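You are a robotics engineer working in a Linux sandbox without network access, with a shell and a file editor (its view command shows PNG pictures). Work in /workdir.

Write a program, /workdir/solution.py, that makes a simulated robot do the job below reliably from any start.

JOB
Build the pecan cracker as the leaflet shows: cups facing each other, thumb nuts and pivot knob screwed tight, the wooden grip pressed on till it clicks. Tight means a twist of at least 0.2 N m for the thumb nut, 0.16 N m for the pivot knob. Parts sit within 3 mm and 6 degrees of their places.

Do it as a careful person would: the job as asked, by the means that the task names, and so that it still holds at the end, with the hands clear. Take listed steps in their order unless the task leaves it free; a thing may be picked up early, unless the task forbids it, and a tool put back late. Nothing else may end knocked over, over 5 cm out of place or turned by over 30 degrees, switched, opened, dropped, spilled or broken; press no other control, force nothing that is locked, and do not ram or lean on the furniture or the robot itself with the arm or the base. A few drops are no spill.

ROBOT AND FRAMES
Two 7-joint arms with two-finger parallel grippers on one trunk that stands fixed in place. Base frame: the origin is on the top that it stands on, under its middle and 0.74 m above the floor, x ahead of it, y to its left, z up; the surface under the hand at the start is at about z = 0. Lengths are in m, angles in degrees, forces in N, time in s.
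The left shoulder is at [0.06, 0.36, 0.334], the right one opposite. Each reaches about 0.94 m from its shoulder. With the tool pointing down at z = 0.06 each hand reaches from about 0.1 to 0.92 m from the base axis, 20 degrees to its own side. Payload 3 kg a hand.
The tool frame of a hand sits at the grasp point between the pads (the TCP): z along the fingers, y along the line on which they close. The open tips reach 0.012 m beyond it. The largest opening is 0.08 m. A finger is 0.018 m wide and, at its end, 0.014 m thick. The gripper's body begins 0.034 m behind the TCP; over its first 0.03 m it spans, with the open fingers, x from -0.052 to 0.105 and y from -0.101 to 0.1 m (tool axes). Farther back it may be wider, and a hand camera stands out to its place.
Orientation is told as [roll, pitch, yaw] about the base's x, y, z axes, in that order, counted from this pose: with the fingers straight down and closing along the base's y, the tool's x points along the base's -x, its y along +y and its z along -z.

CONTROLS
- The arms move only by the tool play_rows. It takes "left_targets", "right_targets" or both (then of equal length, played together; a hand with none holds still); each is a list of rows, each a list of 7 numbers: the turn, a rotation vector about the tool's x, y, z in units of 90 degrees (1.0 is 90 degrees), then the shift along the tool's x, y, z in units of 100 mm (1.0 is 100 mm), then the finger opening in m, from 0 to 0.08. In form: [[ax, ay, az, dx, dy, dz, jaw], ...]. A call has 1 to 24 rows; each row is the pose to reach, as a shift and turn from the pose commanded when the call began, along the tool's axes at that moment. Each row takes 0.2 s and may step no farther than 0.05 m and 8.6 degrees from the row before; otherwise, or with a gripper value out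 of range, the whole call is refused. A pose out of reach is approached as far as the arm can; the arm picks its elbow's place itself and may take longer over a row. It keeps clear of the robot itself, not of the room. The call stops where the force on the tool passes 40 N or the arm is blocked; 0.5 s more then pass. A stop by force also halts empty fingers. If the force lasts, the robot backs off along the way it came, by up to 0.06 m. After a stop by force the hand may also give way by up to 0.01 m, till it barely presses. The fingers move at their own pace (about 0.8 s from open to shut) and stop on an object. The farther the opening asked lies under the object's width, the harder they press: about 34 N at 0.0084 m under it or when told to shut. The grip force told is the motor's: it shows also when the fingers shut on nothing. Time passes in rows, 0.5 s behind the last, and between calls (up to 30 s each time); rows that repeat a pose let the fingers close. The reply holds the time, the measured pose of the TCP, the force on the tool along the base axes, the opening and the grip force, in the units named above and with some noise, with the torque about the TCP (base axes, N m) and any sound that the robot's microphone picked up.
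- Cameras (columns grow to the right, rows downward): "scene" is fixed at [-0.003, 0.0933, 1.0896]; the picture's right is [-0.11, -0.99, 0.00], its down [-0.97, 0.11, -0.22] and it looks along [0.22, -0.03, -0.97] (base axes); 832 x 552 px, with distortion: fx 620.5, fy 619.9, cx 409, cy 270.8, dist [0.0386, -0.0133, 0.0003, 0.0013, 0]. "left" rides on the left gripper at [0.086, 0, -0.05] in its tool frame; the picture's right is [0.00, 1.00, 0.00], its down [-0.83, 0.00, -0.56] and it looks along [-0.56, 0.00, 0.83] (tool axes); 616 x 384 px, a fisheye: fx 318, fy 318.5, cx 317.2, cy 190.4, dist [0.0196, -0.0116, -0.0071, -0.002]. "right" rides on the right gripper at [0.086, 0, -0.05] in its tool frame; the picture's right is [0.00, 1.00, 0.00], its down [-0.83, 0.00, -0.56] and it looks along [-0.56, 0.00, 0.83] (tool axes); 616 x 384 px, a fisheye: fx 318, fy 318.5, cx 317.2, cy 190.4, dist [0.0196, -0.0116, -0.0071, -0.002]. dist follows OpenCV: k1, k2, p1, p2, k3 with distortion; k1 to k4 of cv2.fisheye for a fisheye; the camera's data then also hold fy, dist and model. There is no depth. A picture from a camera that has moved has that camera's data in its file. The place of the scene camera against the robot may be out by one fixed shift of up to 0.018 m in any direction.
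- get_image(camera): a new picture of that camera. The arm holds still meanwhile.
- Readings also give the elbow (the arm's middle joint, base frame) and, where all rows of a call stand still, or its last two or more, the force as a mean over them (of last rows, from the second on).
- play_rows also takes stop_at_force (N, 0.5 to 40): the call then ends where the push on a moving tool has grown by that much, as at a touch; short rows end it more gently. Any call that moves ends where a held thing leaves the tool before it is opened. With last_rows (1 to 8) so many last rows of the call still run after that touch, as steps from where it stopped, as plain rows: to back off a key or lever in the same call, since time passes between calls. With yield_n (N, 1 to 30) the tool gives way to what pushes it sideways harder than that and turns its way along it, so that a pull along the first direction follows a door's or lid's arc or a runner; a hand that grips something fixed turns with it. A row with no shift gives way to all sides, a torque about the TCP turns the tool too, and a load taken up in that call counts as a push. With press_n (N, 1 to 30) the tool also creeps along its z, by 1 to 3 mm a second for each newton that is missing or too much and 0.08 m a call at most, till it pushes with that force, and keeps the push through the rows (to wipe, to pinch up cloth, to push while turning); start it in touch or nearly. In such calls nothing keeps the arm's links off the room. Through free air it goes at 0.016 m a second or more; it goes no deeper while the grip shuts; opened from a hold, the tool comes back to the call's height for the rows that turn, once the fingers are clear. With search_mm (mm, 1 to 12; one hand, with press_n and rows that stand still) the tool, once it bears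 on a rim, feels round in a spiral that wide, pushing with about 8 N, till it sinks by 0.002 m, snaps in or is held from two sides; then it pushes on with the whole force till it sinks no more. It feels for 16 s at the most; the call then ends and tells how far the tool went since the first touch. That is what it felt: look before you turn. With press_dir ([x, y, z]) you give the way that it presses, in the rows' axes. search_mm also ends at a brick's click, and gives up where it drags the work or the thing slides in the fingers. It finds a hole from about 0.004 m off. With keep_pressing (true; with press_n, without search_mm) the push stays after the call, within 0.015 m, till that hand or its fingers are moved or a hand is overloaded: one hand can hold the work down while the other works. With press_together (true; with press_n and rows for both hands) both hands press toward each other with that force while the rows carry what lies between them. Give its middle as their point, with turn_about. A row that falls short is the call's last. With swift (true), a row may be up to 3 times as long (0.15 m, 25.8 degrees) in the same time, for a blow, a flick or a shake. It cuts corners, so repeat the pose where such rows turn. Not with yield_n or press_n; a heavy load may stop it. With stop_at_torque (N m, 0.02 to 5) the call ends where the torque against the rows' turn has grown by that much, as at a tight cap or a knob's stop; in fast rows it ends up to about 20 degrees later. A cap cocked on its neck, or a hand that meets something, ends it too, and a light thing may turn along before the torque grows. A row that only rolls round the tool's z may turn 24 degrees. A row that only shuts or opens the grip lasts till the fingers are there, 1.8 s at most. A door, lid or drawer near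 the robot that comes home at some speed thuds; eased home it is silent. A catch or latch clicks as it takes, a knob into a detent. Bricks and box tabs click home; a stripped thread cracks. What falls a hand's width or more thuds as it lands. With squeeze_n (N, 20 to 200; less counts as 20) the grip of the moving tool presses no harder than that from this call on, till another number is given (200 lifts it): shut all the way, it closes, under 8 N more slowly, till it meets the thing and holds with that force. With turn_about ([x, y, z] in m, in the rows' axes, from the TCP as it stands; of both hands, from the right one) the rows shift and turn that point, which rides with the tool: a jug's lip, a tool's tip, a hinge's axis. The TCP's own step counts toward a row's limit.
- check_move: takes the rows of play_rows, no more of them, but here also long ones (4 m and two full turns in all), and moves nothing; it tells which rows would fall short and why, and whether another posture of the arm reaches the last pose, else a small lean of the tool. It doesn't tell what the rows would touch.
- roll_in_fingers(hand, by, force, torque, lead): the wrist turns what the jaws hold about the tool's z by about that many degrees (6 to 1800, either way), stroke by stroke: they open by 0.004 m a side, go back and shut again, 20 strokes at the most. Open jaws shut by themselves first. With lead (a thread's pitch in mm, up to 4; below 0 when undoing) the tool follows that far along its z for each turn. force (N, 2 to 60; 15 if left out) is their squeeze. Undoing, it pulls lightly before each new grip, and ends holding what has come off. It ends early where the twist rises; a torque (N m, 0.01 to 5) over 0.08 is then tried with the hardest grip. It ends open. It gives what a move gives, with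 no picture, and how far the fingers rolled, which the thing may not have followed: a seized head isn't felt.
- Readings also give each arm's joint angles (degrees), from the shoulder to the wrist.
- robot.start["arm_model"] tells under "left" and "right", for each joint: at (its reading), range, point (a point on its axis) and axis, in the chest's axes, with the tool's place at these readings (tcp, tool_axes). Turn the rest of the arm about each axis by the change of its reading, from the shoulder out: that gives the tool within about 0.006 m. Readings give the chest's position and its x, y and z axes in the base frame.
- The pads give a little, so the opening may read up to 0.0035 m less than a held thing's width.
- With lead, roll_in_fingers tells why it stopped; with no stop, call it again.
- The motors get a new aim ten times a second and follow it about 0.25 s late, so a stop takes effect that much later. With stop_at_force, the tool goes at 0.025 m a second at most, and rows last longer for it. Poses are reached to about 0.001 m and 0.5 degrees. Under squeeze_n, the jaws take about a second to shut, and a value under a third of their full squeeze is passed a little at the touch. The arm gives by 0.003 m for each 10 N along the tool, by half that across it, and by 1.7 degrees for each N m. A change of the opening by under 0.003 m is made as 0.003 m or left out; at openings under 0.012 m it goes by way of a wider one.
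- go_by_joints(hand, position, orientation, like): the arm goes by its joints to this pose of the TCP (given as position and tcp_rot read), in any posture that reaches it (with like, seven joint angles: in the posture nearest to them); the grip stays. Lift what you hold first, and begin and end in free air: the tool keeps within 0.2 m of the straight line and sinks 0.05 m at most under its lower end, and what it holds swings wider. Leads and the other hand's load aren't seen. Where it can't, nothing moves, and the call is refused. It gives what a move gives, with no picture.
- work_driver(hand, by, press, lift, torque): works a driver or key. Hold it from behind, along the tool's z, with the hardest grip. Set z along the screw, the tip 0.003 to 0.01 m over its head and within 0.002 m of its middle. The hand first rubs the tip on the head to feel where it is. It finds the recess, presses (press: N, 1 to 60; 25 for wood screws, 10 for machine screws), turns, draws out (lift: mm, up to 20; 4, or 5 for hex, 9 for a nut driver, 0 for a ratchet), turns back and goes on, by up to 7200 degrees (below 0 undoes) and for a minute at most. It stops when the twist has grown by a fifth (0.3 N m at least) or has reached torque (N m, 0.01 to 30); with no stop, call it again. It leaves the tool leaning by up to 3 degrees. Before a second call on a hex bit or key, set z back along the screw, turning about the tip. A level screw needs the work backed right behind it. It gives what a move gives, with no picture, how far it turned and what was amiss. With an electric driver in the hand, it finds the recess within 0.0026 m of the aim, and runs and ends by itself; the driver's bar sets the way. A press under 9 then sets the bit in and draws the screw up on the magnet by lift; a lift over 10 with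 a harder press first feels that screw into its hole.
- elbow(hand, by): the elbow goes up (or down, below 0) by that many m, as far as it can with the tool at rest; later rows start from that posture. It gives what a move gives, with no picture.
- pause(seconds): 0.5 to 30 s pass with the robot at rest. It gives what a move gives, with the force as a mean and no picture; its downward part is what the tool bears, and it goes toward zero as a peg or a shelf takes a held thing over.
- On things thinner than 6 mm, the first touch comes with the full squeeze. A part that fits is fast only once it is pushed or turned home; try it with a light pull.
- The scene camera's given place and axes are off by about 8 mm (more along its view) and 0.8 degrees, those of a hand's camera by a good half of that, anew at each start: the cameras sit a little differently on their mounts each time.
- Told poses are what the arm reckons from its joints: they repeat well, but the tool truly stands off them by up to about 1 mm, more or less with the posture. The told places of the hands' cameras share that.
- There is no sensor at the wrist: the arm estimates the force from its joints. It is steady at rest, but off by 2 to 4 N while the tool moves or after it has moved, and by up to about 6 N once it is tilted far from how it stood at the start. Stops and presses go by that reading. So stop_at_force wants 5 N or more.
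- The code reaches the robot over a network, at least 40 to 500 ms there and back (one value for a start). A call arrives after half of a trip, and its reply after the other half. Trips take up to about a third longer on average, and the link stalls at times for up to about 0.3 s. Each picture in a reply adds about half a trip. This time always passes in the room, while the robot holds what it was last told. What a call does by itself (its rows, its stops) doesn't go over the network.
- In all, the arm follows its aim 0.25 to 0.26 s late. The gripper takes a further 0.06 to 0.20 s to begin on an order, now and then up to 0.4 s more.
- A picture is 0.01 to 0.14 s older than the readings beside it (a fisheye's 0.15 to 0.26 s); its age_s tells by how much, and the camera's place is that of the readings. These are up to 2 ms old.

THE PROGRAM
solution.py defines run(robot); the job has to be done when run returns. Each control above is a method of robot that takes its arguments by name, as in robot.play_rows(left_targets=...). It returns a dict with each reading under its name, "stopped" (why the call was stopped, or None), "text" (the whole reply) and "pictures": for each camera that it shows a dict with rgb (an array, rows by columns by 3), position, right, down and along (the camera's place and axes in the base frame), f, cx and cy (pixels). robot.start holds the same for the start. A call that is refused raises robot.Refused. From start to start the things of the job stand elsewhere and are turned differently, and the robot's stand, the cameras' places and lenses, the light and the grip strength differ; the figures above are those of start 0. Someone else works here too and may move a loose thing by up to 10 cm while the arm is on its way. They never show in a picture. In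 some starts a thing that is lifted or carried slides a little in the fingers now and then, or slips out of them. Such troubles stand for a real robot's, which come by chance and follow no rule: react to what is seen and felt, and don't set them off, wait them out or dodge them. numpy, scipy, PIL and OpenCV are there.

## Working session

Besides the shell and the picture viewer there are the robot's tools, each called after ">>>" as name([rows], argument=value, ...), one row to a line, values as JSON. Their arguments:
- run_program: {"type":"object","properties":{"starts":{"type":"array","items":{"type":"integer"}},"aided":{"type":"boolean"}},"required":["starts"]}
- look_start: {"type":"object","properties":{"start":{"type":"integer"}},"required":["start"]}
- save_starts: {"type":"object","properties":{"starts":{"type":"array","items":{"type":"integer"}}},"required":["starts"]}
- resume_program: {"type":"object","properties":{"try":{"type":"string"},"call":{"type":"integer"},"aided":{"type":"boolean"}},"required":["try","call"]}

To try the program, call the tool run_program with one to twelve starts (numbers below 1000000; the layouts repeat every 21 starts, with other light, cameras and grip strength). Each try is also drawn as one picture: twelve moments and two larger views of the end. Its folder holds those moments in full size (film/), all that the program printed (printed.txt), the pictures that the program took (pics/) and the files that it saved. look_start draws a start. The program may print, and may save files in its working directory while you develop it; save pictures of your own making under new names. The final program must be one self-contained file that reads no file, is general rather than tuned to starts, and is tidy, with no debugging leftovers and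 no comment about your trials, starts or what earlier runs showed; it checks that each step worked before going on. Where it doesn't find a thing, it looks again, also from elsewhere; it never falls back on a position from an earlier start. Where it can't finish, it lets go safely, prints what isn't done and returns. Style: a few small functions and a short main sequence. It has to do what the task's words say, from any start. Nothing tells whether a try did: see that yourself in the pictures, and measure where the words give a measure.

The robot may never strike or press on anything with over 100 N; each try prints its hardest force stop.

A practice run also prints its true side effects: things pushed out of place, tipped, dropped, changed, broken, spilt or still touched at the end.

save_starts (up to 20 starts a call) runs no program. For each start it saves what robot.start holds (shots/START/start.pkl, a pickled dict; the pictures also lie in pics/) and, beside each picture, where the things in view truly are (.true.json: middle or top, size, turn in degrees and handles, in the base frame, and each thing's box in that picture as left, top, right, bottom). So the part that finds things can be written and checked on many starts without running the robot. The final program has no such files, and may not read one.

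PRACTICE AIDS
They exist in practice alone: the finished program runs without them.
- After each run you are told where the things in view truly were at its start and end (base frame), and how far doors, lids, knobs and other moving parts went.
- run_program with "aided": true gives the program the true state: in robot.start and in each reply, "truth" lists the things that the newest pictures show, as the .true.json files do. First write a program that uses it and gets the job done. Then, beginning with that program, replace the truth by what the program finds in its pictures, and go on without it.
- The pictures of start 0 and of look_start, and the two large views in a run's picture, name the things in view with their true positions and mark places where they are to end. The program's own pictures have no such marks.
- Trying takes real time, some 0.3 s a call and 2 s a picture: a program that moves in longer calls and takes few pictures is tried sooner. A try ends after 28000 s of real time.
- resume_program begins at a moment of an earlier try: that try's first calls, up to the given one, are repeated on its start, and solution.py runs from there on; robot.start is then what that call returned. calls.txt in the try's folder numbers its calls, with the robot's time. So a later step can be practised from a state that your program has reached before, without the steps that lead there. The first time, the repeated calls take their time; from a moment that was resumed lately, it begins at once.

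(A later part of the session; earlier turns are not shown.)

```bash
cd /workdir && cat src/e_room.py src/j_main.py src/d_arms.py
```

```text
# ---------------------------------------------------------------- getting about

@dataclass
class Way:
    """A tool pose with an opening (mm), and the posture q from which an arm goes straight down to it."""
    arm: Arm
    goal: np.ndarray
    opening: float = 80
    cost: float = 0
    hold: object = None
    q: np.ndarray = None
    step: np.ndarray = None         # the shift by which a part is to be dragged from there

    def likeness(self, other):
        off = inv(self.goal) @ other.goal
        return (self.arm is other.arm) * np.exp(-norm(off[:3, 3]) / 0.03 - angle(off) / 35)


def cheapest(ways):
    return sorted(ways, key=lambda way: way.cost)


def price(ways):
    return min([50] + [way.cost for way in ways])


def is_clear(arm, a, b, obstacles):
    """Whether the arm can swing from posture a to b, with room that grows away from both."""
    q = np.linspace(a, b, 3 + int(abs(b - a).max() / 4))
    points = arm.tools(q)[:, :3, 3]
    straight = np.linspace(points[0], points[-1], 30)
    if cdist(points, straight).min(1).max() > 0.17 or points[:, 2].min() < points[[0, -1], 2].min() - 0.04:
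        return False
    gaps = arm.gaps(q, obstacles)
    ends = gaps[[0, -1]] - 0.2 * abs(gaps[[0, -1]]) + 0.05 * cdist(points, points[[0, -1]])
    return (gaps >= np.minimum(0.02, ends.min(1))).all()


def way_out(arm, q, obstacles):
    """Postures that lead from q, step by step, to where there is more room."""
    steps = 0.04 * unit(np.array(list(itertools.product((-1, 0, 1), (-1, 0, 1), (0, 1)))))
    trail = [q]
    for _ in range(10):
        tool = arm.tools(trail[-1][None])[0]
        near, reached = arm.solve(np.array([pose(step) @ tool for step in steps]), np.tile(trail[-1], (len(steps), 1)))
        near = near[reached & (abs(near - trail[-1]).max(1) < 30)]
        best = near[np.argsort(-arm.gaps(near, obstacles))] if len(near) else []
        trail += list(itertools.islice((b for b in best if is_clear(arm, trail[-1], b, obstacles)), 1))
        if arm.gaps(trail[-1][None], obstacles) > 0.05:
            break
    return trail


def drawn_in(a, b, share=0.5):
    """A high posture near the shoulder, on the way between two others."""
    return np.r_[(a[0] + a[2] + b[0] + b[2]) / 2, -10, 0, 135, 0, 55, a[6] + share * (b[6] - a[6])]


def detours(arm, a, b):
    """Lists of postures to pass between a and b: none, then higher and wider ones."""
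    ends = np.array([a, b])
    yield []
    for height in (0.2, 0.33):
        tools = arm.tools(ends)
        tools[:, 2, 3] = np.maximum(tools[:, 2, 3], height)
        raised, reached = arm.solve(tools, ends)
        first, last = np.where(reached[:, None], raised, ends)
        yield from ([first], [last], [first, last])
        for hub in (drawn_in(first, last, share) for share in (0.5, 0, 1)):
            yield from ([hub], [first, hub], [hub, last], [first, hub, last])


def wanderings(arm, out, back, obstacles):
    """Routes that join two trees of random free swings, grown from the ends of both trails."""
    random, trees = np.random.default_rng(0), ([out], [back])
    for side in (0, 1) * 150:
        end = trees[side][0][-1]
        aim = (end + drawn_in(end, trees[1 - side][0][-1])) / 2 + random.normal(size=7) * (35, 25, 30, 25, 50, 30, 50)
        aim = np.clip(aim, *(arm.limits + ((10,), (-10,))))
        trail = min(trees[side], key=lambda trail: norm(trail[-1] - aim))
        step = trail[-1] + (aim - trail[-1]) * min(1, 40 / abs(aim - trail[-1]).max())
        if arm.gaps(step[None], obstacles) > 0.03 and is_clear(arm, trail[-1], step, obstacles):
            trees[side].append(trail + [step])
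            for other in sorted(trees[1 - side], key=lambda trail: norm(trail[-1] - step))[:2]:
                if is_clear(arm, step, other[-1], obstacles):
                    yield (trees[side][-1] + other[::-1])[::1 - 2 * side]


def routes(arm, q, obstacles):
    """Lists of postures that lead the arm to q, the simplest first."""
    def joined(out, back, count):
        for via in itertools.islice(detours(arm, out[-1], back[-1]), count):
            if not via or arm.gaps(np.array(via), obstacles).min() > 0.015:
                yield out + via + back[::-1]

    if arm.gaps(arm.q[None], obstacles) > 0:
        yield from joined([arm.q], [q], 4)
    out, back = (way_out(arm, end, obstacles) for end in (arm.q, q))
    yield from joined(out, back, None)
    yield from wanderings(arm, out, back, obstacles)


class Room:
    """The robot and what it knows of the things round it."""

    def __init__(self, robot):
        self.arms, self.stand, self.parts = [Arm(robot, side) for side in ('left', 'right')], stand(), kit()
        self.base = Thing('base', base_model(), 'green', ONE_WAY)
        self.leaflet = Thing('leaflet', leaflet_model(), 'white', ONE_WAY)
        self.skins = {thing: skin(thing.model.solids, (16 if thing is self.leaflet else 6) * MM)
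                      for thing in (self.base, self.leaflet, *self.parts)}
        self.tried, self.base_lost = [], False

    def other(self, arm):
        return self.arms[arm is self.arms[0]]

    def part(self, name):
        return next(part for part in self.parts if part.name == name)

    def seat(self, part):
        return self.base.pose @ part.seat

    def target(self, part):
        """The seat, shifted as far as the part's guide stands off its own."""
        seat = self.seat(part)
        if part.guide:
            guide = self.part(part.guide)
            seat[:2, 3] = (guide.pose @ inv(guide.seat) @ part.seat)[:2, 3]
        return seat

    def fitted(self):
        return [part for part in self.parts if part.fitted]

    def built(self):
        return [self.base] + self.fitted()

    def set_base(self, T):
        for part in self.fitted():
            part.pose = T @ inv(self.base.pose) @ part.pose
        self.base.pose = T

    def gap_round(self, part):
        """How many mm a part lies from the nearest other thing."""
        return min(cdist(apply(part.pose, self.skins[part]), apply(thing.pose, points)).min()
                   for thing, points in self.skins.items() if thing is not part and thing.pose is not None) / MM

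    def is_free(self, part, T):
        """Whether a part could have this pose, as far as no other thing is in its place."""
        core = apply(T, (self.skins[part] + part.model.middle) / 2)
        return all(thing.model.contains(apply(inv(thing.pose), core)).mean() < (0.7 if thing in self.built() else 0.1)
                   for thing in self.skins if thing is not part and thing.pose is not None)

    def is_resting(self, part, T):
        """Whether a part at this pose would touch the table or what is built, without being sunk in it."""
        def buried(points, things):
            return (points[:, 2] < 0).any() or any(thing.model.contains(apply(inv(thing.pose), points)).any()
                                                   for thing in things if thing is not part)

        corners = part.model.corners + 1.5 * MM * unit(part.model.middle - part.model.corners)
        return (buried(apply(shift(z=-3.5) @ T, self.skins[part]), self.built())
                and not buried(apply(shift(z=1.5) @ T, corners), [self.base] + self.fitted()[1:]))

    def obstacles(self, arm, skip=None, parked=False):
        """Balls for everything that this arm has to keep off; the other arm as it stands, or parked."""
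        other = self.other(arm)
        q = (other.rest if parked else other.q)[None]
        hand = as_balls(apply(other.tools(q)[0], np.outer(np.linspace(0, -0.1, 3), UP)), 0.11)
        things = [as_balls(apply(thing.pose, points), 6 * MM * (thing is self.leaflet))
                  for thing, points in self.skins.items()
                  if thing.pose is not None and thing not in (skip, arm.load, other.load)]
        return np.vstack([self.stand, other.balls(q)[0] + (0, 0, 0, 0.015), hand, *things])

    def feasible(self, wishes, rise, margin, skip=None):
        """Those of an arm's ways that are open from rise mm above, with their postures, the best first."""
        if not wishes:
            return []
        arm = wishes[0].arm
        obstacles, free = self.obstacles(arm, skip, parked=True), []
        for way in wishes:
            boxes, gap = hand_boxes(way.opening), 100
            for height in np.linspace(0, rise, 1 + int(rise / 25)):
                if gap > margin:
                    gap = min(gap, gap_to_boxes([shift(z=height) @ way.goal], boxes, obstacles)[0] / MM)
            if gap > margin and lowest(way.goal[None], boxes) > 0.5 * MM:
                free.append(replace(way, cost=way.cost + 3 * np.exp((margin - gap) / 2)))
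        if not free:
            return []
        seeds = np.array([arm.seeds(way.goal) for way in free], float)
        which = np.repeat(np.arange(len(free)), seeds.shape[1])
        goals = np.array([way.goal for way in free])[which]
        low, reached = arm.solve(goals, seeds.reshape(-1, 7))
        high, reached_high = arm.solve(shift(z=rise) @ goals, low)
        strain = np.maximum(arm.strain(low), arm.strain(high))
        best = {}
        for i in sorted(np.flatnonzero(reached & reached_high & (abs(high - low).max(1) < 30)), key=strain.__getitem__):
            way = free[which[i]]
            if which[i] not in best or way.cost + strain[i] < best[which[i]].cost - 0.2:
                gap = arm.link_gaps(np.array([low[i], high[i]]), obstacles).min() / MM
                cost = way.cost + strain[i] + 2.5 * np.exp((12 - gap) / 10) + 5 * sum(map(way.likeness, self.tried))
                if gap > 5 and (which[i] not in best or cost < best[which[i]].cost):
                    best[which[i]] = replace(way, q=high[i], cost=cost)
        return cheapest(best.values())

    def travel(self, arm, q):
        obstacles = self.obstacles(arm)
        for route in routes(arm, q, obstacles):
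            if all(is_clear(arm, a, b, obstacles) for a, b in zip(route, route[1:])):
                for posture in route:
                    if abs(posture - arm.q).max() > 0.5:
                        for leg in np.linspace(arm.q, posture, 2 + int(abs(posture - arm.q)[:6].max() / 35))[1:]:
                            arm.swing(leg)
                return
        raise Trouble('there is no free way for the arm')

    def park(self, arm):
        if abs(arm.q - arm.rest).max() > 10:
            self.travel(arm, arm.rest)

    def go(self, ways):
        """Takes the first of the ways that is open, and returns it."""
        trouble = Trouble('the place is out of reach')
        for _ in range(5):
            if not ways:
                break
            way = ways[0]
            self.park(self.other(way.arm))
            self.tried.append(way)
            try:
                self.travel(way.arm, way.q)
                return way
            except Slip:
                raise
            except Trouble as error:
                trouble, ways = error, [other for other in ways if way.likeness(other) < 0.5]
        raise trouble

    def look_from(self, *wishes):
        """A picture from the best of the ways, given arm by arm, in a list that is empty if none is open."""
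        try:
            way = self.go(cheapest([way for ways in wishes for way in self.feasible(ways, 0, 15)]))
        except Trouble:
            return []
        return [way.arm.look()]
# ---------------------------------------------------------------- the job

def back_off(arm):
    """Raises a low hand; it keeps its load unless that is lost or stuck."""
    def rise():
        goal = shift(z=110 - arm.tool[2, 3] / MM) @ arm.tool
        return arm.tool[2, 3] > 0.1 or not arm.play(arm.rows(goal, 4), stop_at_force=12)['stopped']

    if arm.opening == 0 and (not arm.load or arm.load.fitted or not rise()):
        let_go(arm, 0)
    rise()


def recover(room, part, thorough):
    """Gets the hands free after a trouble, and finds out anew where things are."""
    for arm in room.arms:
        back_off(arm)
    for arm in room.arms:
        if arm.load:
            set_aside(room, arm)
    if room.base_lost:
        find_base(room)
        check_base(room, base_views(room, room.arms[0]))
    if thorough:
        part.fallen = True
        loose = [other for other in room.parts if other is not part and not other.fitted]
        spot_all(room, loose, [view for arm in room.arms for view in table_views(room, arm)])
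    for other in room.parts:
        if other is part or other.fallen and not other.fitted:
            seek(room, other)
    part.fitted &= is_caught(room, part)


def make_sure(room, part):
    """Fits a part, or sets it right if it is fitted; after a trouble it tries again."""
    for attempt in range(12):
        try:
            if attempt:
                recover(room, part, attempt % 3 == 0)
            (true_up if part.fitted else install)(room, part)
            room.tried = []
            return
        except Trouble as error:
            trouble = Trouble(f'{part.name}: {error}')
            print(trouble)
    raise trouble


def leave(room):
    """Puts down what the hands still hold, and takes them clear of the work."""
    for arm in room.arms:
        try:
            back_off(arm)
            if arm.load:
                set_aside(room, arm)
            room.park(arm)
        except Trouble as trouble:
            print(f'The {arm.side} hand stays where it is: {trouble}.')


def run(robot):
    room = Room(robot)
    try:
        survey(room)
        for part in room.parts:
            for name in part.needs:
                make_sure(room, room.part(name))
            make_sure(room, part)
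    except Exception as trouble:
        print(f'Stopped at {trouble}. Not fitted:', ', '.join(part.name for part in room.parts if not part.fitted))
    leave(room)
# ---------------------------------------------------------------- the arms

WALL = 0.75     # the arms keep this side of the wall behind the table


def hand_boxes(opening):
    """The middles and half sizes of the boxes that make up a hand, in its own frame."""
    w = opening / 2
    spans = [(-20, 20, -103, 103, -60, -34), (-28, 28, -103, 103, -107, -55), (-54, -28, -17, 17, -81, -42),
             (72, 113, -16, 16, -84, -47), (25, 85, -16, 16, -100, -68), (-48, 48, -92, 92, -145, -105)]
    for s in (-1, 1):
        spans += [(-9, 9, s * w, s * (w + 14), -6, 12), (-10, 10, s * w, s * (w + 20), -15, -6),
                  (-10.5, 10.5, s * w, s * (w + 26), -34, -15)]
    spans = np.reshape(spans, (-1, 3, 2)) * MM
    return spans.mean(2), abs(spans[..., 1] - spans[..., 0]) / 2


def gap_to_boxes(tools, boxes, balls):
    """For each tool pose, how far the boxes stay from the balls (x, y, z, radius)."""
    gaps = np.full(len(tools), 0.1)
    for i, tool in enumerate(tools):
        local = (balls[:, :3] - tool[:3, 3]) @ tool[:3, :3]
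        near = norm(local - (0, 0, -0.06), axis=1) - balls[:, 3] < 0.2
        if near.any():
            beyond = abs(local[near, None] - boxes[0]) - boxes[1]
            outside = norm(np.maximum(beyond, 0), axis=2) + np.minimum(beyond.max(2), 0)
            gaps[i] = (outside.min(1) - balls[near, 3]).min()
    return gaps


def lowest(tools, boxes):
    rise = tools[:, 2, :3]
    return tools[:, 2, 3] + (rise @ boxes[0].T - abs(rise) @ boxes[1].T).min(1)


def as_balls(points, radius=0):
    return np.c_[points, np.full(len(points), radius)]


def stand():
    """Balls that cover the arms' feet and the pole between them, with the margin that the robot keeps."""
    groups = [([lathe(0, 0, (0, 100), (50, 100), (90, 80)), box(-25, 0, 190, 50, 88, 112)], 2)]
    for y in (-360, 360):
        foot = np.stack([level(rectangle(19, y, 216, 170, 60), 18), level(rectangle(35, y, 166, 116, 55), 140)])
        groups += [([box(19, y, 226, 190, 0, 18, 45), foot], 29), ([rod(60, y, 116, 100, 400)], 25)]
    pole = as_balls(np.linspace((-0.01, 0, 0.11), (-0.17, 0, 0.9), 50), 0.024)
    return np.vstack([pole] + [as_balls(skin(solids, (8 + mm / 2) * MM), mm * MM) for solids, mm in groups])


class Arm:
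    """One arm with its gripper and camera."""

    def __init__(self, robot, side):
        self.robot, self.side, self.sign = robot, side, 1 if side == 'left' else -1
        model, chest = robot.start['arm_model'][side], np.array(robot.start['chest position'])
        self.zero, self.limits = np.array(model['at']), np.array(model['range']).T
        self.pivots, self.axes = model['point'] + chest, unit(np.array(model['axis']))
        self.home = pose(model['tcp'] + chest, Rotation.from_matrix(np.array(model['tool_axes']).T).as_matrix())
        self.shape = self.link_balls()
        self.mount, self.opening, self.load, self.held, self.snapped = np.eye(4), 80, None, None, False
        rest = hand_pose((0.42, 0.5 * self.sign, 0.42))
        self.rest = self.solve(rest[None], np.array(self.seeds(rest)[:1], float))[0][0]
        self.read(robot.start)

    def link_balls(self):
        """Balls along the links: the joint that carries each, its place and its radius."""
        shoulder, _, upper, elbow, wrist, _, flange = self.pivots
        axes, hub = self.axes, flange + 0.107 * -self.home[:3, 2]
        chains = [(1, shoulder - 0.07 * axes[1], shoulder + 0.07 * axes[1], 0.062), (2, shoulder, upper, 0.065),
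                  (3, elbow - 0.06 * axes[3], elbow + 0.06 * axes[3], 0.062), (4, elbow, wrist, 0.07),
                  (4, wrist - 0.075 * axes[5], wrist + 0.075 * axes[5], 0.057),
                  (5, hub + 0.04 * self.home[:3, 2], hub - 0.04 * self.home[:3, 2], 0.052)]
        return np.array([(joint, *point, radius) for joint, a, b, radius in chains
                         for point in np.linspace(a, b, 2 + int(norm(b - a) / 0.045))])

    def frames(self, q):
        """How each link has moved since the start, for each row of joint angles."""
        T = np.tile(np.eye(4), (len(q), 7, 1, 1))
        turns = np.radians(q - self.zero)[..., None] * self.axes
        T[..., :3, :3] = Rotation.from_rotvec(turns.reshape(-1, 3)).as_matrix().reshape(-1, 7, 3, 3)
        T[..., :3, 3] = self.pivots - (T[..., :3, :3] @ self.pivots[..., None])[..., 0]
        for joint in range(1, 7):
            T[:, joint] = T[:, joint - 1] @ T[:, joint]
        return T

    def tools(self, q):
        return self.frames(q)[:, 6] @ self.home

    def balls(self, q):
        T = self.frames(q)[:, self.shape[:, 0].astype(int)]
        middles = (T[..., :3, :3] @ self.shape[:, 1:4, None])[..., 0] + T[..., :3, 3]
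        return np.concatenate([middles, 0 * middles[..., :1] + self.shape[:, 4:]], -1)

    def link_gaps(self, q, obstacles):
        """For each posture, how far the links from the elbow on stay from the obstacles, the room and the shoulder."""
        tall, joints, gaps = obstacles[obstacles[:, 2] > 0.04], self.shape[:, 0], []
        for balls in self.balls(q):
            others, links = np.vstack([tall, balls[joints == 1] + (0, 0, 0, 0.02)]), balls[joints > 2]
            nearest = np.min([(cdist(links[:, :3], others[:, :3]) - others[:, 3]).min(1), links[:, 2] - 0.04,
                              WALL - links[:, 0]], 0)
            gaps.append((nearest - links[:, 3]).min())
        return np.array(gaps)

    def solve(self, goals, q):
        """Joint angles near q for each goal, and whether they reach it well within the joints' ranges."""
        low, high = self.limits + ((5,), (-5,))
        for step in range(25):
            T = self.frames(q)
            tools = T[:, 6] @ self.home
            twist = Rotation.from_matrix(goals[:, :3, :3] @ tools[:, :3, :3].transpose(0, 2, 1)).as_rotvec()
            error = np.c_[goals[:, :3, 3] - tools[:, :3, 3], 0.3 * twist]
            axes = (T[..., :3, :3] @ self.axes[..., None])[..., 0]
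            pivots = (T[..., :3, :3] @ self.pivots[..., None])[..., 0] + T[..., :3, 3]
            J = np.concatenate([np.cross(axes, tools[:, None, :3, 3] - pivots), 0.3 * axes], 2)
            J[:, :6] *= np.where((q[:, :6] <= low[:6]) | (q[:, :6] >= high[:6]), 0.1, 1)[..., None]
            change = J @ np.linalg.solve(J.transpose(0, 2, 1) @ J + 1e-4 * np.eye(6), error[..., None])
            change = np.degrees(change[..., 0])
            if step == 0:
                change = np.outer(np.degrees((twist * axes[:, 6]).sum(1)), np.arange(7) == 6)
            q = q + change * np.minimum(1, (25 if step else 180) / (abs(change).max(1, keepdims=True) + 1e-9))
            q[:, :6] = np.clip(q[:, :6], low[:6], high[:6])
        q[:, 6] = (q[:, 6] - self.limits[0, 6]) % 360 + self.limits[0, 6]
        return q, (norm(error, axis=1) < 0.5 * MM) & (q[:, 6] > low[6]) & (q[:, 6] < high[6])

    def seeds(self, goal):
        x, y, _ = goal[:3, 3] - 0.2 * goal[:3, 2] - self.pivots[0]
        bearing = np.degrees(np.arctan2(y, x)) * self.axes[0, 2]
        return [(bearing - swing, 25, swing, 120, roll, 60, -45)
                for swing, roll in ((0, 0), (40, 0), (-40, 0), (80, 0), (-80, 0), (0, 90), (0, -90))]

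    def strain(self, q):
        """Grows as a posture gets awkward or nears the end of a joint's range."""
        room = np.minimum(q - self.limits[0], self.limits[1] - q)
        return (np.exp(-(room - 5) / 8).sum(-1) + (q[..., 2] / 120) ** 2 + (q[..., 4] / 120) ** 2
                + np.exp(-(q[..., 3] - 35) / 10))

    def read(self, reply):
        get = lambda name: np.array(reply[f'{self.side}_{name}'])
        self.tool = pose(get('position')) @ turn('xyz', get('tcp_rot')) @ DOWN
        self.q, self.width = get('joint angles'), get('width') / MM
        self.push, self.twist = get('contact_force')[2], -get('wrist_torque') @ self.tool[:3, 2]
        self.snapped |= 'heard: snap' in reply.get('text', '')
        if self.load and (self.width < 3 or 'left the tool' in (reply['stopped'] or '')):
            T = self.tool @ self.held
            self.load.pose, self.load.fallen = pose(-apply(T, self.load.model.corners)[:, 2].min() * UP) @ T, True
            self.load = None
            raise Slip('it slipped out of the fingers')
        return reply

    def call(self, control, **arguments):
        try:
            return self.read(getattr(self.robot, control)(**arguments))
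        except self.robot.Refused as refusal:
            raise Trouble(f'{control} was refused: {refusal}') from None

    def rows(self, goal, step):
        """Rows along the straight way to the goal, at most step mm apart."""
        way = inv(self.tool) @ goal
        twist = Rotation.from_matrix(way[:3, :3]).as_rotvec(degrees=True)
        count = np.clip(np.ceil(max(norm(way[:3, 3]) / MM / step, norm(twist) / 7)), 1, 24)
        return [[*(t * twist / 90).tolist(), *(t * way[:3, 3] * 10).tolist(), self.opening * MM]
                for t in np.arange(1, count + 1) / count]

    def play(self, rows, **options):
        return self.call('play_rows', **{f'{self.side}_targets': rows}, **options)

    def follow(self, rows, **options):
        """Plays the rows, and returns whether they ran in full."""
        reply = self.play(rows, **options)
        return not reply['stopped'] and 'out of reach' not in reply['text']

    def slide(self, goal, step=20, **options):
        return self.follow(self.rows(goal, step), **options)

    def move(self, goal, within=2, step=20, **options):
        """Goes straight to the goal, and corrects until it is within so many mm."""
        for _ in range(4):
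            reply = self.play(self.rows(goal, step), **options)
            if reply['stopped']:
                raise Trouble('the hand met something')
            miss = norm(self.tool[:3, 3] - goal[:3, 3]) / MM
            if miss < within or 'out of reach' in reply['text']:
                break
        if miss > 2:
            raise Trouble('the hand does not reach there')

    def jaws(self, opening):
        self.opening = float(np.clip(opening, 0, 80))
        self.play(self.rows(self.tool, 1))

    def roll(self, degrees, step=23, **options):
        """Turns the hand about its fingers, clockwise if positive."""
        turns = np.linspace(0, degrees, 2 + int(abs(degrees) / step))[1:]
        if not self.follow([[0, 0, a / 90, 0, 0, 0, self.opening * MM] for a in turns], **options):
            raise Trouble('the hand cannot turn')

    def swing(self, q):
        """Goes to the posture by the joints; where that is refused, the tool follows the same path in rows."""
        path = self.tools(np.linspace(self.q, q, 2 + int(abs(q - self.q).max() / 20)))
        orientation = Rotation.from_matrix((path[-1] @ DOWN)[:3, :3]).as_euler('xyz', degrees=True)
        try:
            reply = self.read(self.robot.go_by_joints(hand=self.side, position=path[-1, :3, 3].tolist(),
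                                                      orientation=orientation.tolist(), like=q.tolist()))
        except self.robot.Refused:
            for goal in path[1:]:
                self.move(goal)
        else:
            if reply['stopped']:
                raise Trouble('the arm was stopped')

    def gaps(self, q, obstacles):
        """For each posture, how far the arm, the hand and its load stay from the obstacles and the table."""
        tools = self.tools(q)
        bodies = [(tools, hand_boxes(self.width))]
        if self.load:
            model = self.load.model
            bodies.append((tools @ self.held, (model.middle[None], np.ptp(model.points, 0)[None] / 2)))
        return np.min([self.link_gaps(q, obstacles) + 0.005]
                      + [np.minimum(gap_to_boxes(*body, obstacles), lowest(*body)) for body in bodies], 0)

    def look(self):
        self.call('pause', seconds=0.5)
        return View(self.robot.get_image(camera=self.side)['pictures'][self.side], self)
```

```bash
cd /workdir && ls runs/031_start112 | head -20; ls runs/031_start112/film; grep -n "" runs/031_start112/calls.txt | awk '{print $4}' | sort | uniq -c; cat dev/off.py; cat dev/t29.py; cat dev/spy.py
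```

```text
calls.txt
film
film.png
pics
printed.txt
solution.py
00_0s.png
01_43s.png
02_90s.png
03_134s.png
04_248s.png
05_341s.png
06_522s.png
07_717s.png
08_893s.png
09_1059s.png
10_1304s.png
11_1502s.png
    141 get_image
    254 go_by_joints
    141 pause
    168 play_rows
      1 roll_in_fingers
import sys,pickle,json,glob,time,os
sys.path.insert(0,'/workdir/dev')
from core import *
import core
np.set_printoptions(suppress=True,linewidth=200,precision=2)
class FakeRobot:
    def __init__(s,start): s.start=pickle.load(open(f'/workdir/shots/{start%21}/start.pkl','rb'))
def unpack(d,room):
    a=room.arms[d['side']=='right']; a.tool,a.q,a.width=d['tool'],d['q'],d['width']
    L=dict(d['lens']); L['rgb']=cv2.imdecode(L.pop('png'),1); v=View(L,a); v.name=d.get('name'); return v
def tile(ims,n):
    ims=list(ims); h=max(i.shape[0] for i in ims); w=max(i.shape[1] for i in ims)
    ims=[np.pad(i,((0,h-i.shape[0]),(0,w-i.shape[1]),(0,0))) for i in ims]
    while len(ims)%n: ims.append(ims[0]*0)
    return np.vstack([np.hstack(ims[i:i+n]) for i in range(0,len(ims),n)])
def save(im,name='a'): cv2.imwrite(f'/workdir/tmp/{name}.jpg',im,[cv2.IMWRITE_JPEG_QUALITY,92])
NAMES={'cracker base':'base','shell pan':'shell pan','anvil block':'anvil','ram bar':'ram','keeper plate':'keeper plate','pivot spacer':'spacer','cracker lever':'lever','toggle link':'toggle link','shell guard':'shell guard','thumb nut':'thumb nut','pivot knob':'pivot knob','lever grip':'grip','leaflet':'leaflet'}
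OFFS={'anvil':shift(-5),'ram':shift(5),'lever':shift(0,72),'grip':turn('z',180)}
def true_things(start):
    T={}
    for f in glob.glob(f'/workdir/shots/{start%21}/pics/*.true.json'):
        for t in json.load(open(f))['things']: T[t['name'],tuple(t['centre'])]=t
    return [(NAMES[t['name']],pose((*t['centre'][:2],0))@turn('z',t['yaw'])@OFFS.get(NAMES[t['name']],np.eye(4))) for t in T.values()]
def set_truth(room,start):
    for th in (room.base,room.leaflet,*room.parts): th.pose=None; th.fitted=False
    for n,T in true_things(start):
        th=[t for t in (room.base,room.leaflet,*room.parts) if t.name==n and t.pose is None][0]; th.pose=T@th.lying
def overlay(view,items,s=2,crop=None,others=()):
    im=cv2.resize(view.lens['rgb'][:,:,::-1],None,fx=s,fy=s,interpolation=cv2.INTER_CUBIC); uv=None
    for k,(th,T) in enumerate(items):
        o=Outline(view,th,lambda x:inv(view.camera)@T,np.zeros(1),others)
        if uv is None: uv=view.pixels(apply(T,th.model.middle))
        for u in (o.at+.5)*s-.5: cv2.circle(im,(int(u[0]*16),int(u[1]*16)),12,[(255,0,255),(0,255,255),(255,255,0)][k%3],-1,cv2.LINE_AA,4)
    if crop: im=cv2.getRectSubPix(im,crop,tuple(float(c) for c in np.clip(uv,0,(615,383))*s))
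    return im[::-1,::-1]
SURV={int(f.split('start')[1].split('/')[0]):f for f in sorted(glob.glob('/workdir/runs/01[01]_*/views.pkl'))}
def load(start):
    room=Room(FakeRobot(start)); V=[unpack(d,room) for d in pickle.load(open(SURV[start],'rb'))]
    return room,V
def why(tool,boxes,balls,ref=np.eye(4)):
    local=apply(inv(tool),balls[:,:3]); d=norm(np.maximum(abs(local[:,None]-boxes[0])-boxes[1],0),axis=2)-balls[:,3:]
    i,j=np.unravel_index(d.argmin(),d.shape); return 'gap %.1f box %d at %s'%(d[i,j]*1e3,j,apply(inv(ref),balls[i,:3])*1e3)
def things(room): return [room.base,room.leaflet,*room.parts]
def restore(room,st):
    for t,d in zip(things(room),st['things']): vars(t).update(d)
    for a,d in zip(room.arms,st['arms']): vars(a).update(d); a.load=None if d['load'] is None else room.parts[d['load']]
def rundir(run): return sorted(glob.glob('/workdir/runs/%s*'%run))[0]
def at(run,n,room=None):
    d=rundir(run); room=room or Room(FakeRobot(int(d.split('start')[1])))
    p=pickle.load(open(f'{d}/v/{n}.pkl','rb')); restore(room,p['state']); v=unpack(p,room); v.n=n; v.truth=p.get('truth'); return room,v
def fmt(T): return '%s %s'%((T[:3,3]*1e3).round(1),Rotation.from_matrix(T[:3,:3]).as_euler('xyz',degrees=True).round(1))
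def state_at(run,n):
    d=rundir(run); st=pickle.load(open(f'{d}/v/state{n}.pkl','rb'))
    r=FakeRobot(0); r.start=st['start']; room=Room(r); restore(room,st); return room
def which(room,arm,q):
    ob=room.obstacles(arm,parked=True); b=arm.balls(q[None])[0]; j=arm.shape[:,0]; tall=ob[ob[:,2]>.04]
    d=cdist(b[j>2,:3],tall[:,:3])-tall[:,3]-b[j>2,3:]; i,k=np.unravel_index(d.argmin(),d.shape)
    hb=hand_boxes(40); hg=gap_to_boxes(arm.tools(q[None]),hb,ob[ob[:,3]>.03])
    return 'link gap %.0f joint %d at %s vs %s hand gap %.0f'%(d[i,k]*1e3,j[j>2][i],(b[j>2][i]*1e3).round(),(tall[k]*1e3).round(),hg[0]*1e3)
from t5 import *
import t5
st,pi=int(sys.argv[1]),int(sys.argv[2])
room=Room(FakeRobot(st)); set_truth(room,st)
for a in room.arms: a.swing(a.rest)
for p in room.parts[:pi]: p.pose=room.seat(p); p.fitted=True
part=room.parts[pi]; print(fmt(room.base.pose),fmt(room.leaflet.pose),fmt(part.pose),room.gap_round(part))
for p in room.parts[pi:]: print(p.name,(p.middle()*1e3).round(),end='; ')
print()
drags=direct_ways(room,part,dict.fromkeys(room.arms,dragging_holds(part)))
w=drags[0]; arm=w.arm; arm.swing(w.q); goto(arm,w.goal); print(fmt(w.goal@DOWN))
_f=room.feasible
def f(ws,rise,*a,**k):
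    r=_f(ws,rise,*a,**k)
    if rise==30: print(len(ws),[(((x.goal-arm.tool)[:2,3]*1e3).round().tolist(),round(x.cost,1)) for x in r])
    return r
room.feasible=f
for e in t5._de(room,arm,part)[:6]: print(((e.goal-arm.tool)[:2,3]*1e3).round(),round(e.cost,1))
H=rough_holds(part); print(len(H),[(round(h.cost,1),round(h.width)) for h in H[:200:10]])
import pickle,time,sys,traceback,os
np.set_printoptions(suppress=True,linewidth=200,precision=2)
LOG=open('log.txt','w',buffering=1)
def log(*a): print(*a,file=LOG)
NAMES={'cracker base':'base','shell pan':'shell pan','anvil block':'anvil','ram bar':'ram','keeper plate':'keeper plate','pivot spacer':'spacer','cracker lever':'lever','toggle link':'toggle link','shell guard':'shell guard','thumb nut':'thumb nut','pivot knob':'pivot knob','lever grip':'grip','leaflet':'leaflet'}
G=type('G',(),{})(); G.room=None; G.spy=None; G.pic=0; G.depth=0
def fmt(T): return '%s %s'%((T[:3,3]*1e3).round(1),Rotation.from_matrix(T[:3,:3]).as_euler('xyz',degrees=True).round(1))
class Spy:
    def __init__(s,r,start=None,n=0): s.r=r; s.start=start or r.start; s.Refused=r.Refused; s.last=r.start; s.n=n; s.side='left'; G.spy=s
    def __getattr__(s,n):
        def f(**k):
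            s.n+=1
            try: r=getattr(s.r,n)(**k)
            except s.Refused as e: s.n-=1; log('  REFUSED',s.n,n,str(e)[:300]); raise
            s.last=r
            if n not in('get_image','pause') or k.get('seconds',0)>.5:
                side=s.side=k.get('hand') or ('left' if 'left_targets' in k else 'right' if 'right_targets' in k else s.side)
                L=[l for l in r['text'].splitlines() if not l.startswith(('left_','right_','chest','left joints','right joints','time_s','truth','every row','stops so far'))]
                o={a:b for a,b in k.items() if a not in('left_targets','right_targets','hand','position','orientation','like')}
                rows=k.get(side+'_targets')
                log('    >',s.n,'%.0fs'%r['time_s'],side[0],n,('%dx%s'%(len(rows),(np.array(rows[-1][3:6])*100).round(1)) if rows else ''),o or '','@',(np.array(r[side+'_position'])*1e3).round(1),r[side+'_tcp_rot'],'w%.1f'%(r[side+'_width']*1e3),'F',r[side+'_contact_force'],'T',r[side+'_wrist_torque'][2],(np.array(r[side+'_joint angles']).round().astype(int).tolist() if L or n=='go_by_joints' else ''),' | '.join(L)[:600])
            return r
        return f
def pack(v,**k):
    L=dict(v.lens); L['png']=cv2.imencode('.jpg',L.pop('rgb'),[cv2.IMWRITE_JPEG_QUALITY,97,cv2.IMWRITE_JPEG_SAMPLING_FACTOR,cv2.IMWRITE_JPEG_SAMPLING_FACTOR_444])[1]
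    return dict(lens=L,side=v.arm.side,tool=v.tool,q=v.arm.q,width=v.arm.width,**k)
def things(room): return [room.base,room.leaflet,*room.parts]
def state(room):
    return dict(n=G.spy.n,things=[{k:v for k,v in vars(t).items() if k in('pose','fitted','lying')} for t in things(room)],
        arms=[{**{k:getattr(a,k) for k in('mount','opening','held','tool','q','width')},'load':room.parts.index(a.load) if a.load else None} for a in room.arms])
def restore(room,st):
    for t,d in zip(things(room),st['things']): vars(t).update(d)
    for a,d in zip(room.arms,st['arms']): vars(a).update(d); a.load=None if d['load'] is None else room.parts[d['load']]
os.makedirs('v',exist_ok=True)
_look=Arm.look
def look(self):
    v=_look(self); G.truth=G.spy.last.get('truth') or []; v.n=G.spy.n; log('    look',v.n,self.side)
    pickle.dump(pack(v,state=state(G.room),truth=G.spy.last.get('truth')),open('v/%d.pkl'%v.n,'wb')); return v
Arm.look=look
_init=Room.__init__
def init(self,robot): _init(self,robot); G.room=self
Room.__init__=init
_fit=fit
def fit(thing,T,views,mm,degrees,others=(),frame=None):
    R,s=_fit(thing,T,views,mm,degrees,others,frame)
    if not G.depth:
        F=pose(apply(T,thing.model.middle)) if frame is None else frame
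        log('   fit',thing.name,[v.n for v in views],mm,'-> %.2f'%s,'moved',fmt(inv(F)@R@inv(T)@F))
    return R,s
_merit=merit_of
def merit_of(thing,T,views,others=()):
    m=_merit(thing,T,views,others)
    if not G.depth: log('   merit',thing.name,'%.2f'%m)
    return m
def trace(name,quiet=False,snap=False):
    if name not in globals(): return
    f=globals()[name]
    def g(*a,**k):
        t=time.process_time(); label=name+' '+' '.join(x.name if isinstance(x,Thing) else x.side if isinstance(x,Arm) else '' for x in a).strip()
        if snap: pickle.dump(dict(state(G.room),start={k:v for k,v in G.spy.start.items() if k not in('pictures','truth')}),open('v/state%d.pkl'%G.spy.n,'wb'))
        if not G.depth and not quiet: log('#',G.spy.n,label)
        G.depth+=quiet
        try: r=f(*a,**k)
        except Trouble as e: log('!! TROUBLE in',label,':',e); raise
        finally: G.depth-=quiet
        if quiet and not G.depth:
            if name=='best_sighting': log('  ',label,[v.n for v in a[2]],'%.2f'%r[0],r[1] is not None and ((apply(r[1],a[1].model.middle)*1e3).round().tolist(),'lean %.0f'%between(r[1][2,:3],UP),r[1][2,:3].round(2)),'| TRUE',[(t['centre'],t['yaw'],t['tilt']) for t in G.truth if NAMES[t['name']]==a[1].name],'%.1fs'%(time.process_time()-t))
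            elif name=='spot': log('  ',label,a[1].pose is not None and (a[1].middle()*1e3).round())
            elif name=='blocker': log('  ',label,r and r.name)
            else: log('  ',label,len(r),[(w.arm.side[0],round(float(w.cost),1),round(w.opening)) for w in r[:3]],'%.1fs'%(time.process_time()-t))
        if name=='measure':
            part=a[1]; est=apply(part.pose,part.model.middle); ts=[t for t in G.truth if NAMES[t['name']]==part.name]
            log('   MEASURED',part.name,'%.1f mm %.1f deg'%part.error(part.pose,a[0].seat(part)),fmt(inv(a[0].seat(part))@part.pose),'|',truth_rel(part))
        if name=='calibrate': log('   support %.2f'%r,'mount',fmt(a[1].mount),'base',fmt(a[0].base.pose))
        return r
    globals()[name]=g
for n in 'best_sighting spot direct_ways rough_ways drag_ways spare_ways blocker'.split(): trace(n,quiet=True)
for n in 'install true_up'.split(): trace(n,snap=True)
for n in 'survey find_base calibrate seek pick set_aside aim insert let_go recover check_hold press_on screw measure centre leave drag spot_all inspect'.split(): trace(n)
def truth_rel(part):
    est=part.middle(); ts=[t for t in G.truth if NAMES[t['name']]==part.name]; b=[t for t in G.truth if t['name']=='cracker base']
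    if not ts or not b: return ''
    t=min(ts,key=lambda t:norm(t['centre']-est)); B=pose((*b[0]['centre'][:2],0))@turn('z',b[0]['yaw'])
    return 'TRUE %s yaw %.0f tilt %s'%(((apply(inv(B),t['centre'])-apply(part.seat,part.model.middle))*1e3).round(1),(t['yaw']-b[0]['yaw']+180)%360-180,t['tilt'])
G.truth=[]
_run=run
RESUME=None; MAIN=None
def run(robot):
    t=time.time()
    try:
        if RESUME:
            st=pickle.loads(RESUME); room=Room(Spy(robot,st['start'],st['n'])); restore(room,st); MAIN(room)
        elif MAIN: MAIN(Room(Spy(robot)))
        else: _run(Spy(robot))
    except Exception as e:
        log(traceback.format_exc()); print('EXC',repr(e))
    log('real %.0f s cpu %.0f s'%(time.time()-t,time.process_time()))
    if G.room and G.room.base.pose is not None:
        log('base',fmt(G.room.base.pose))
        for p in G.room.parts:
            if p.fitted: log(p.name,fmt(inv(G.room.seat(p))@p.pose))
```

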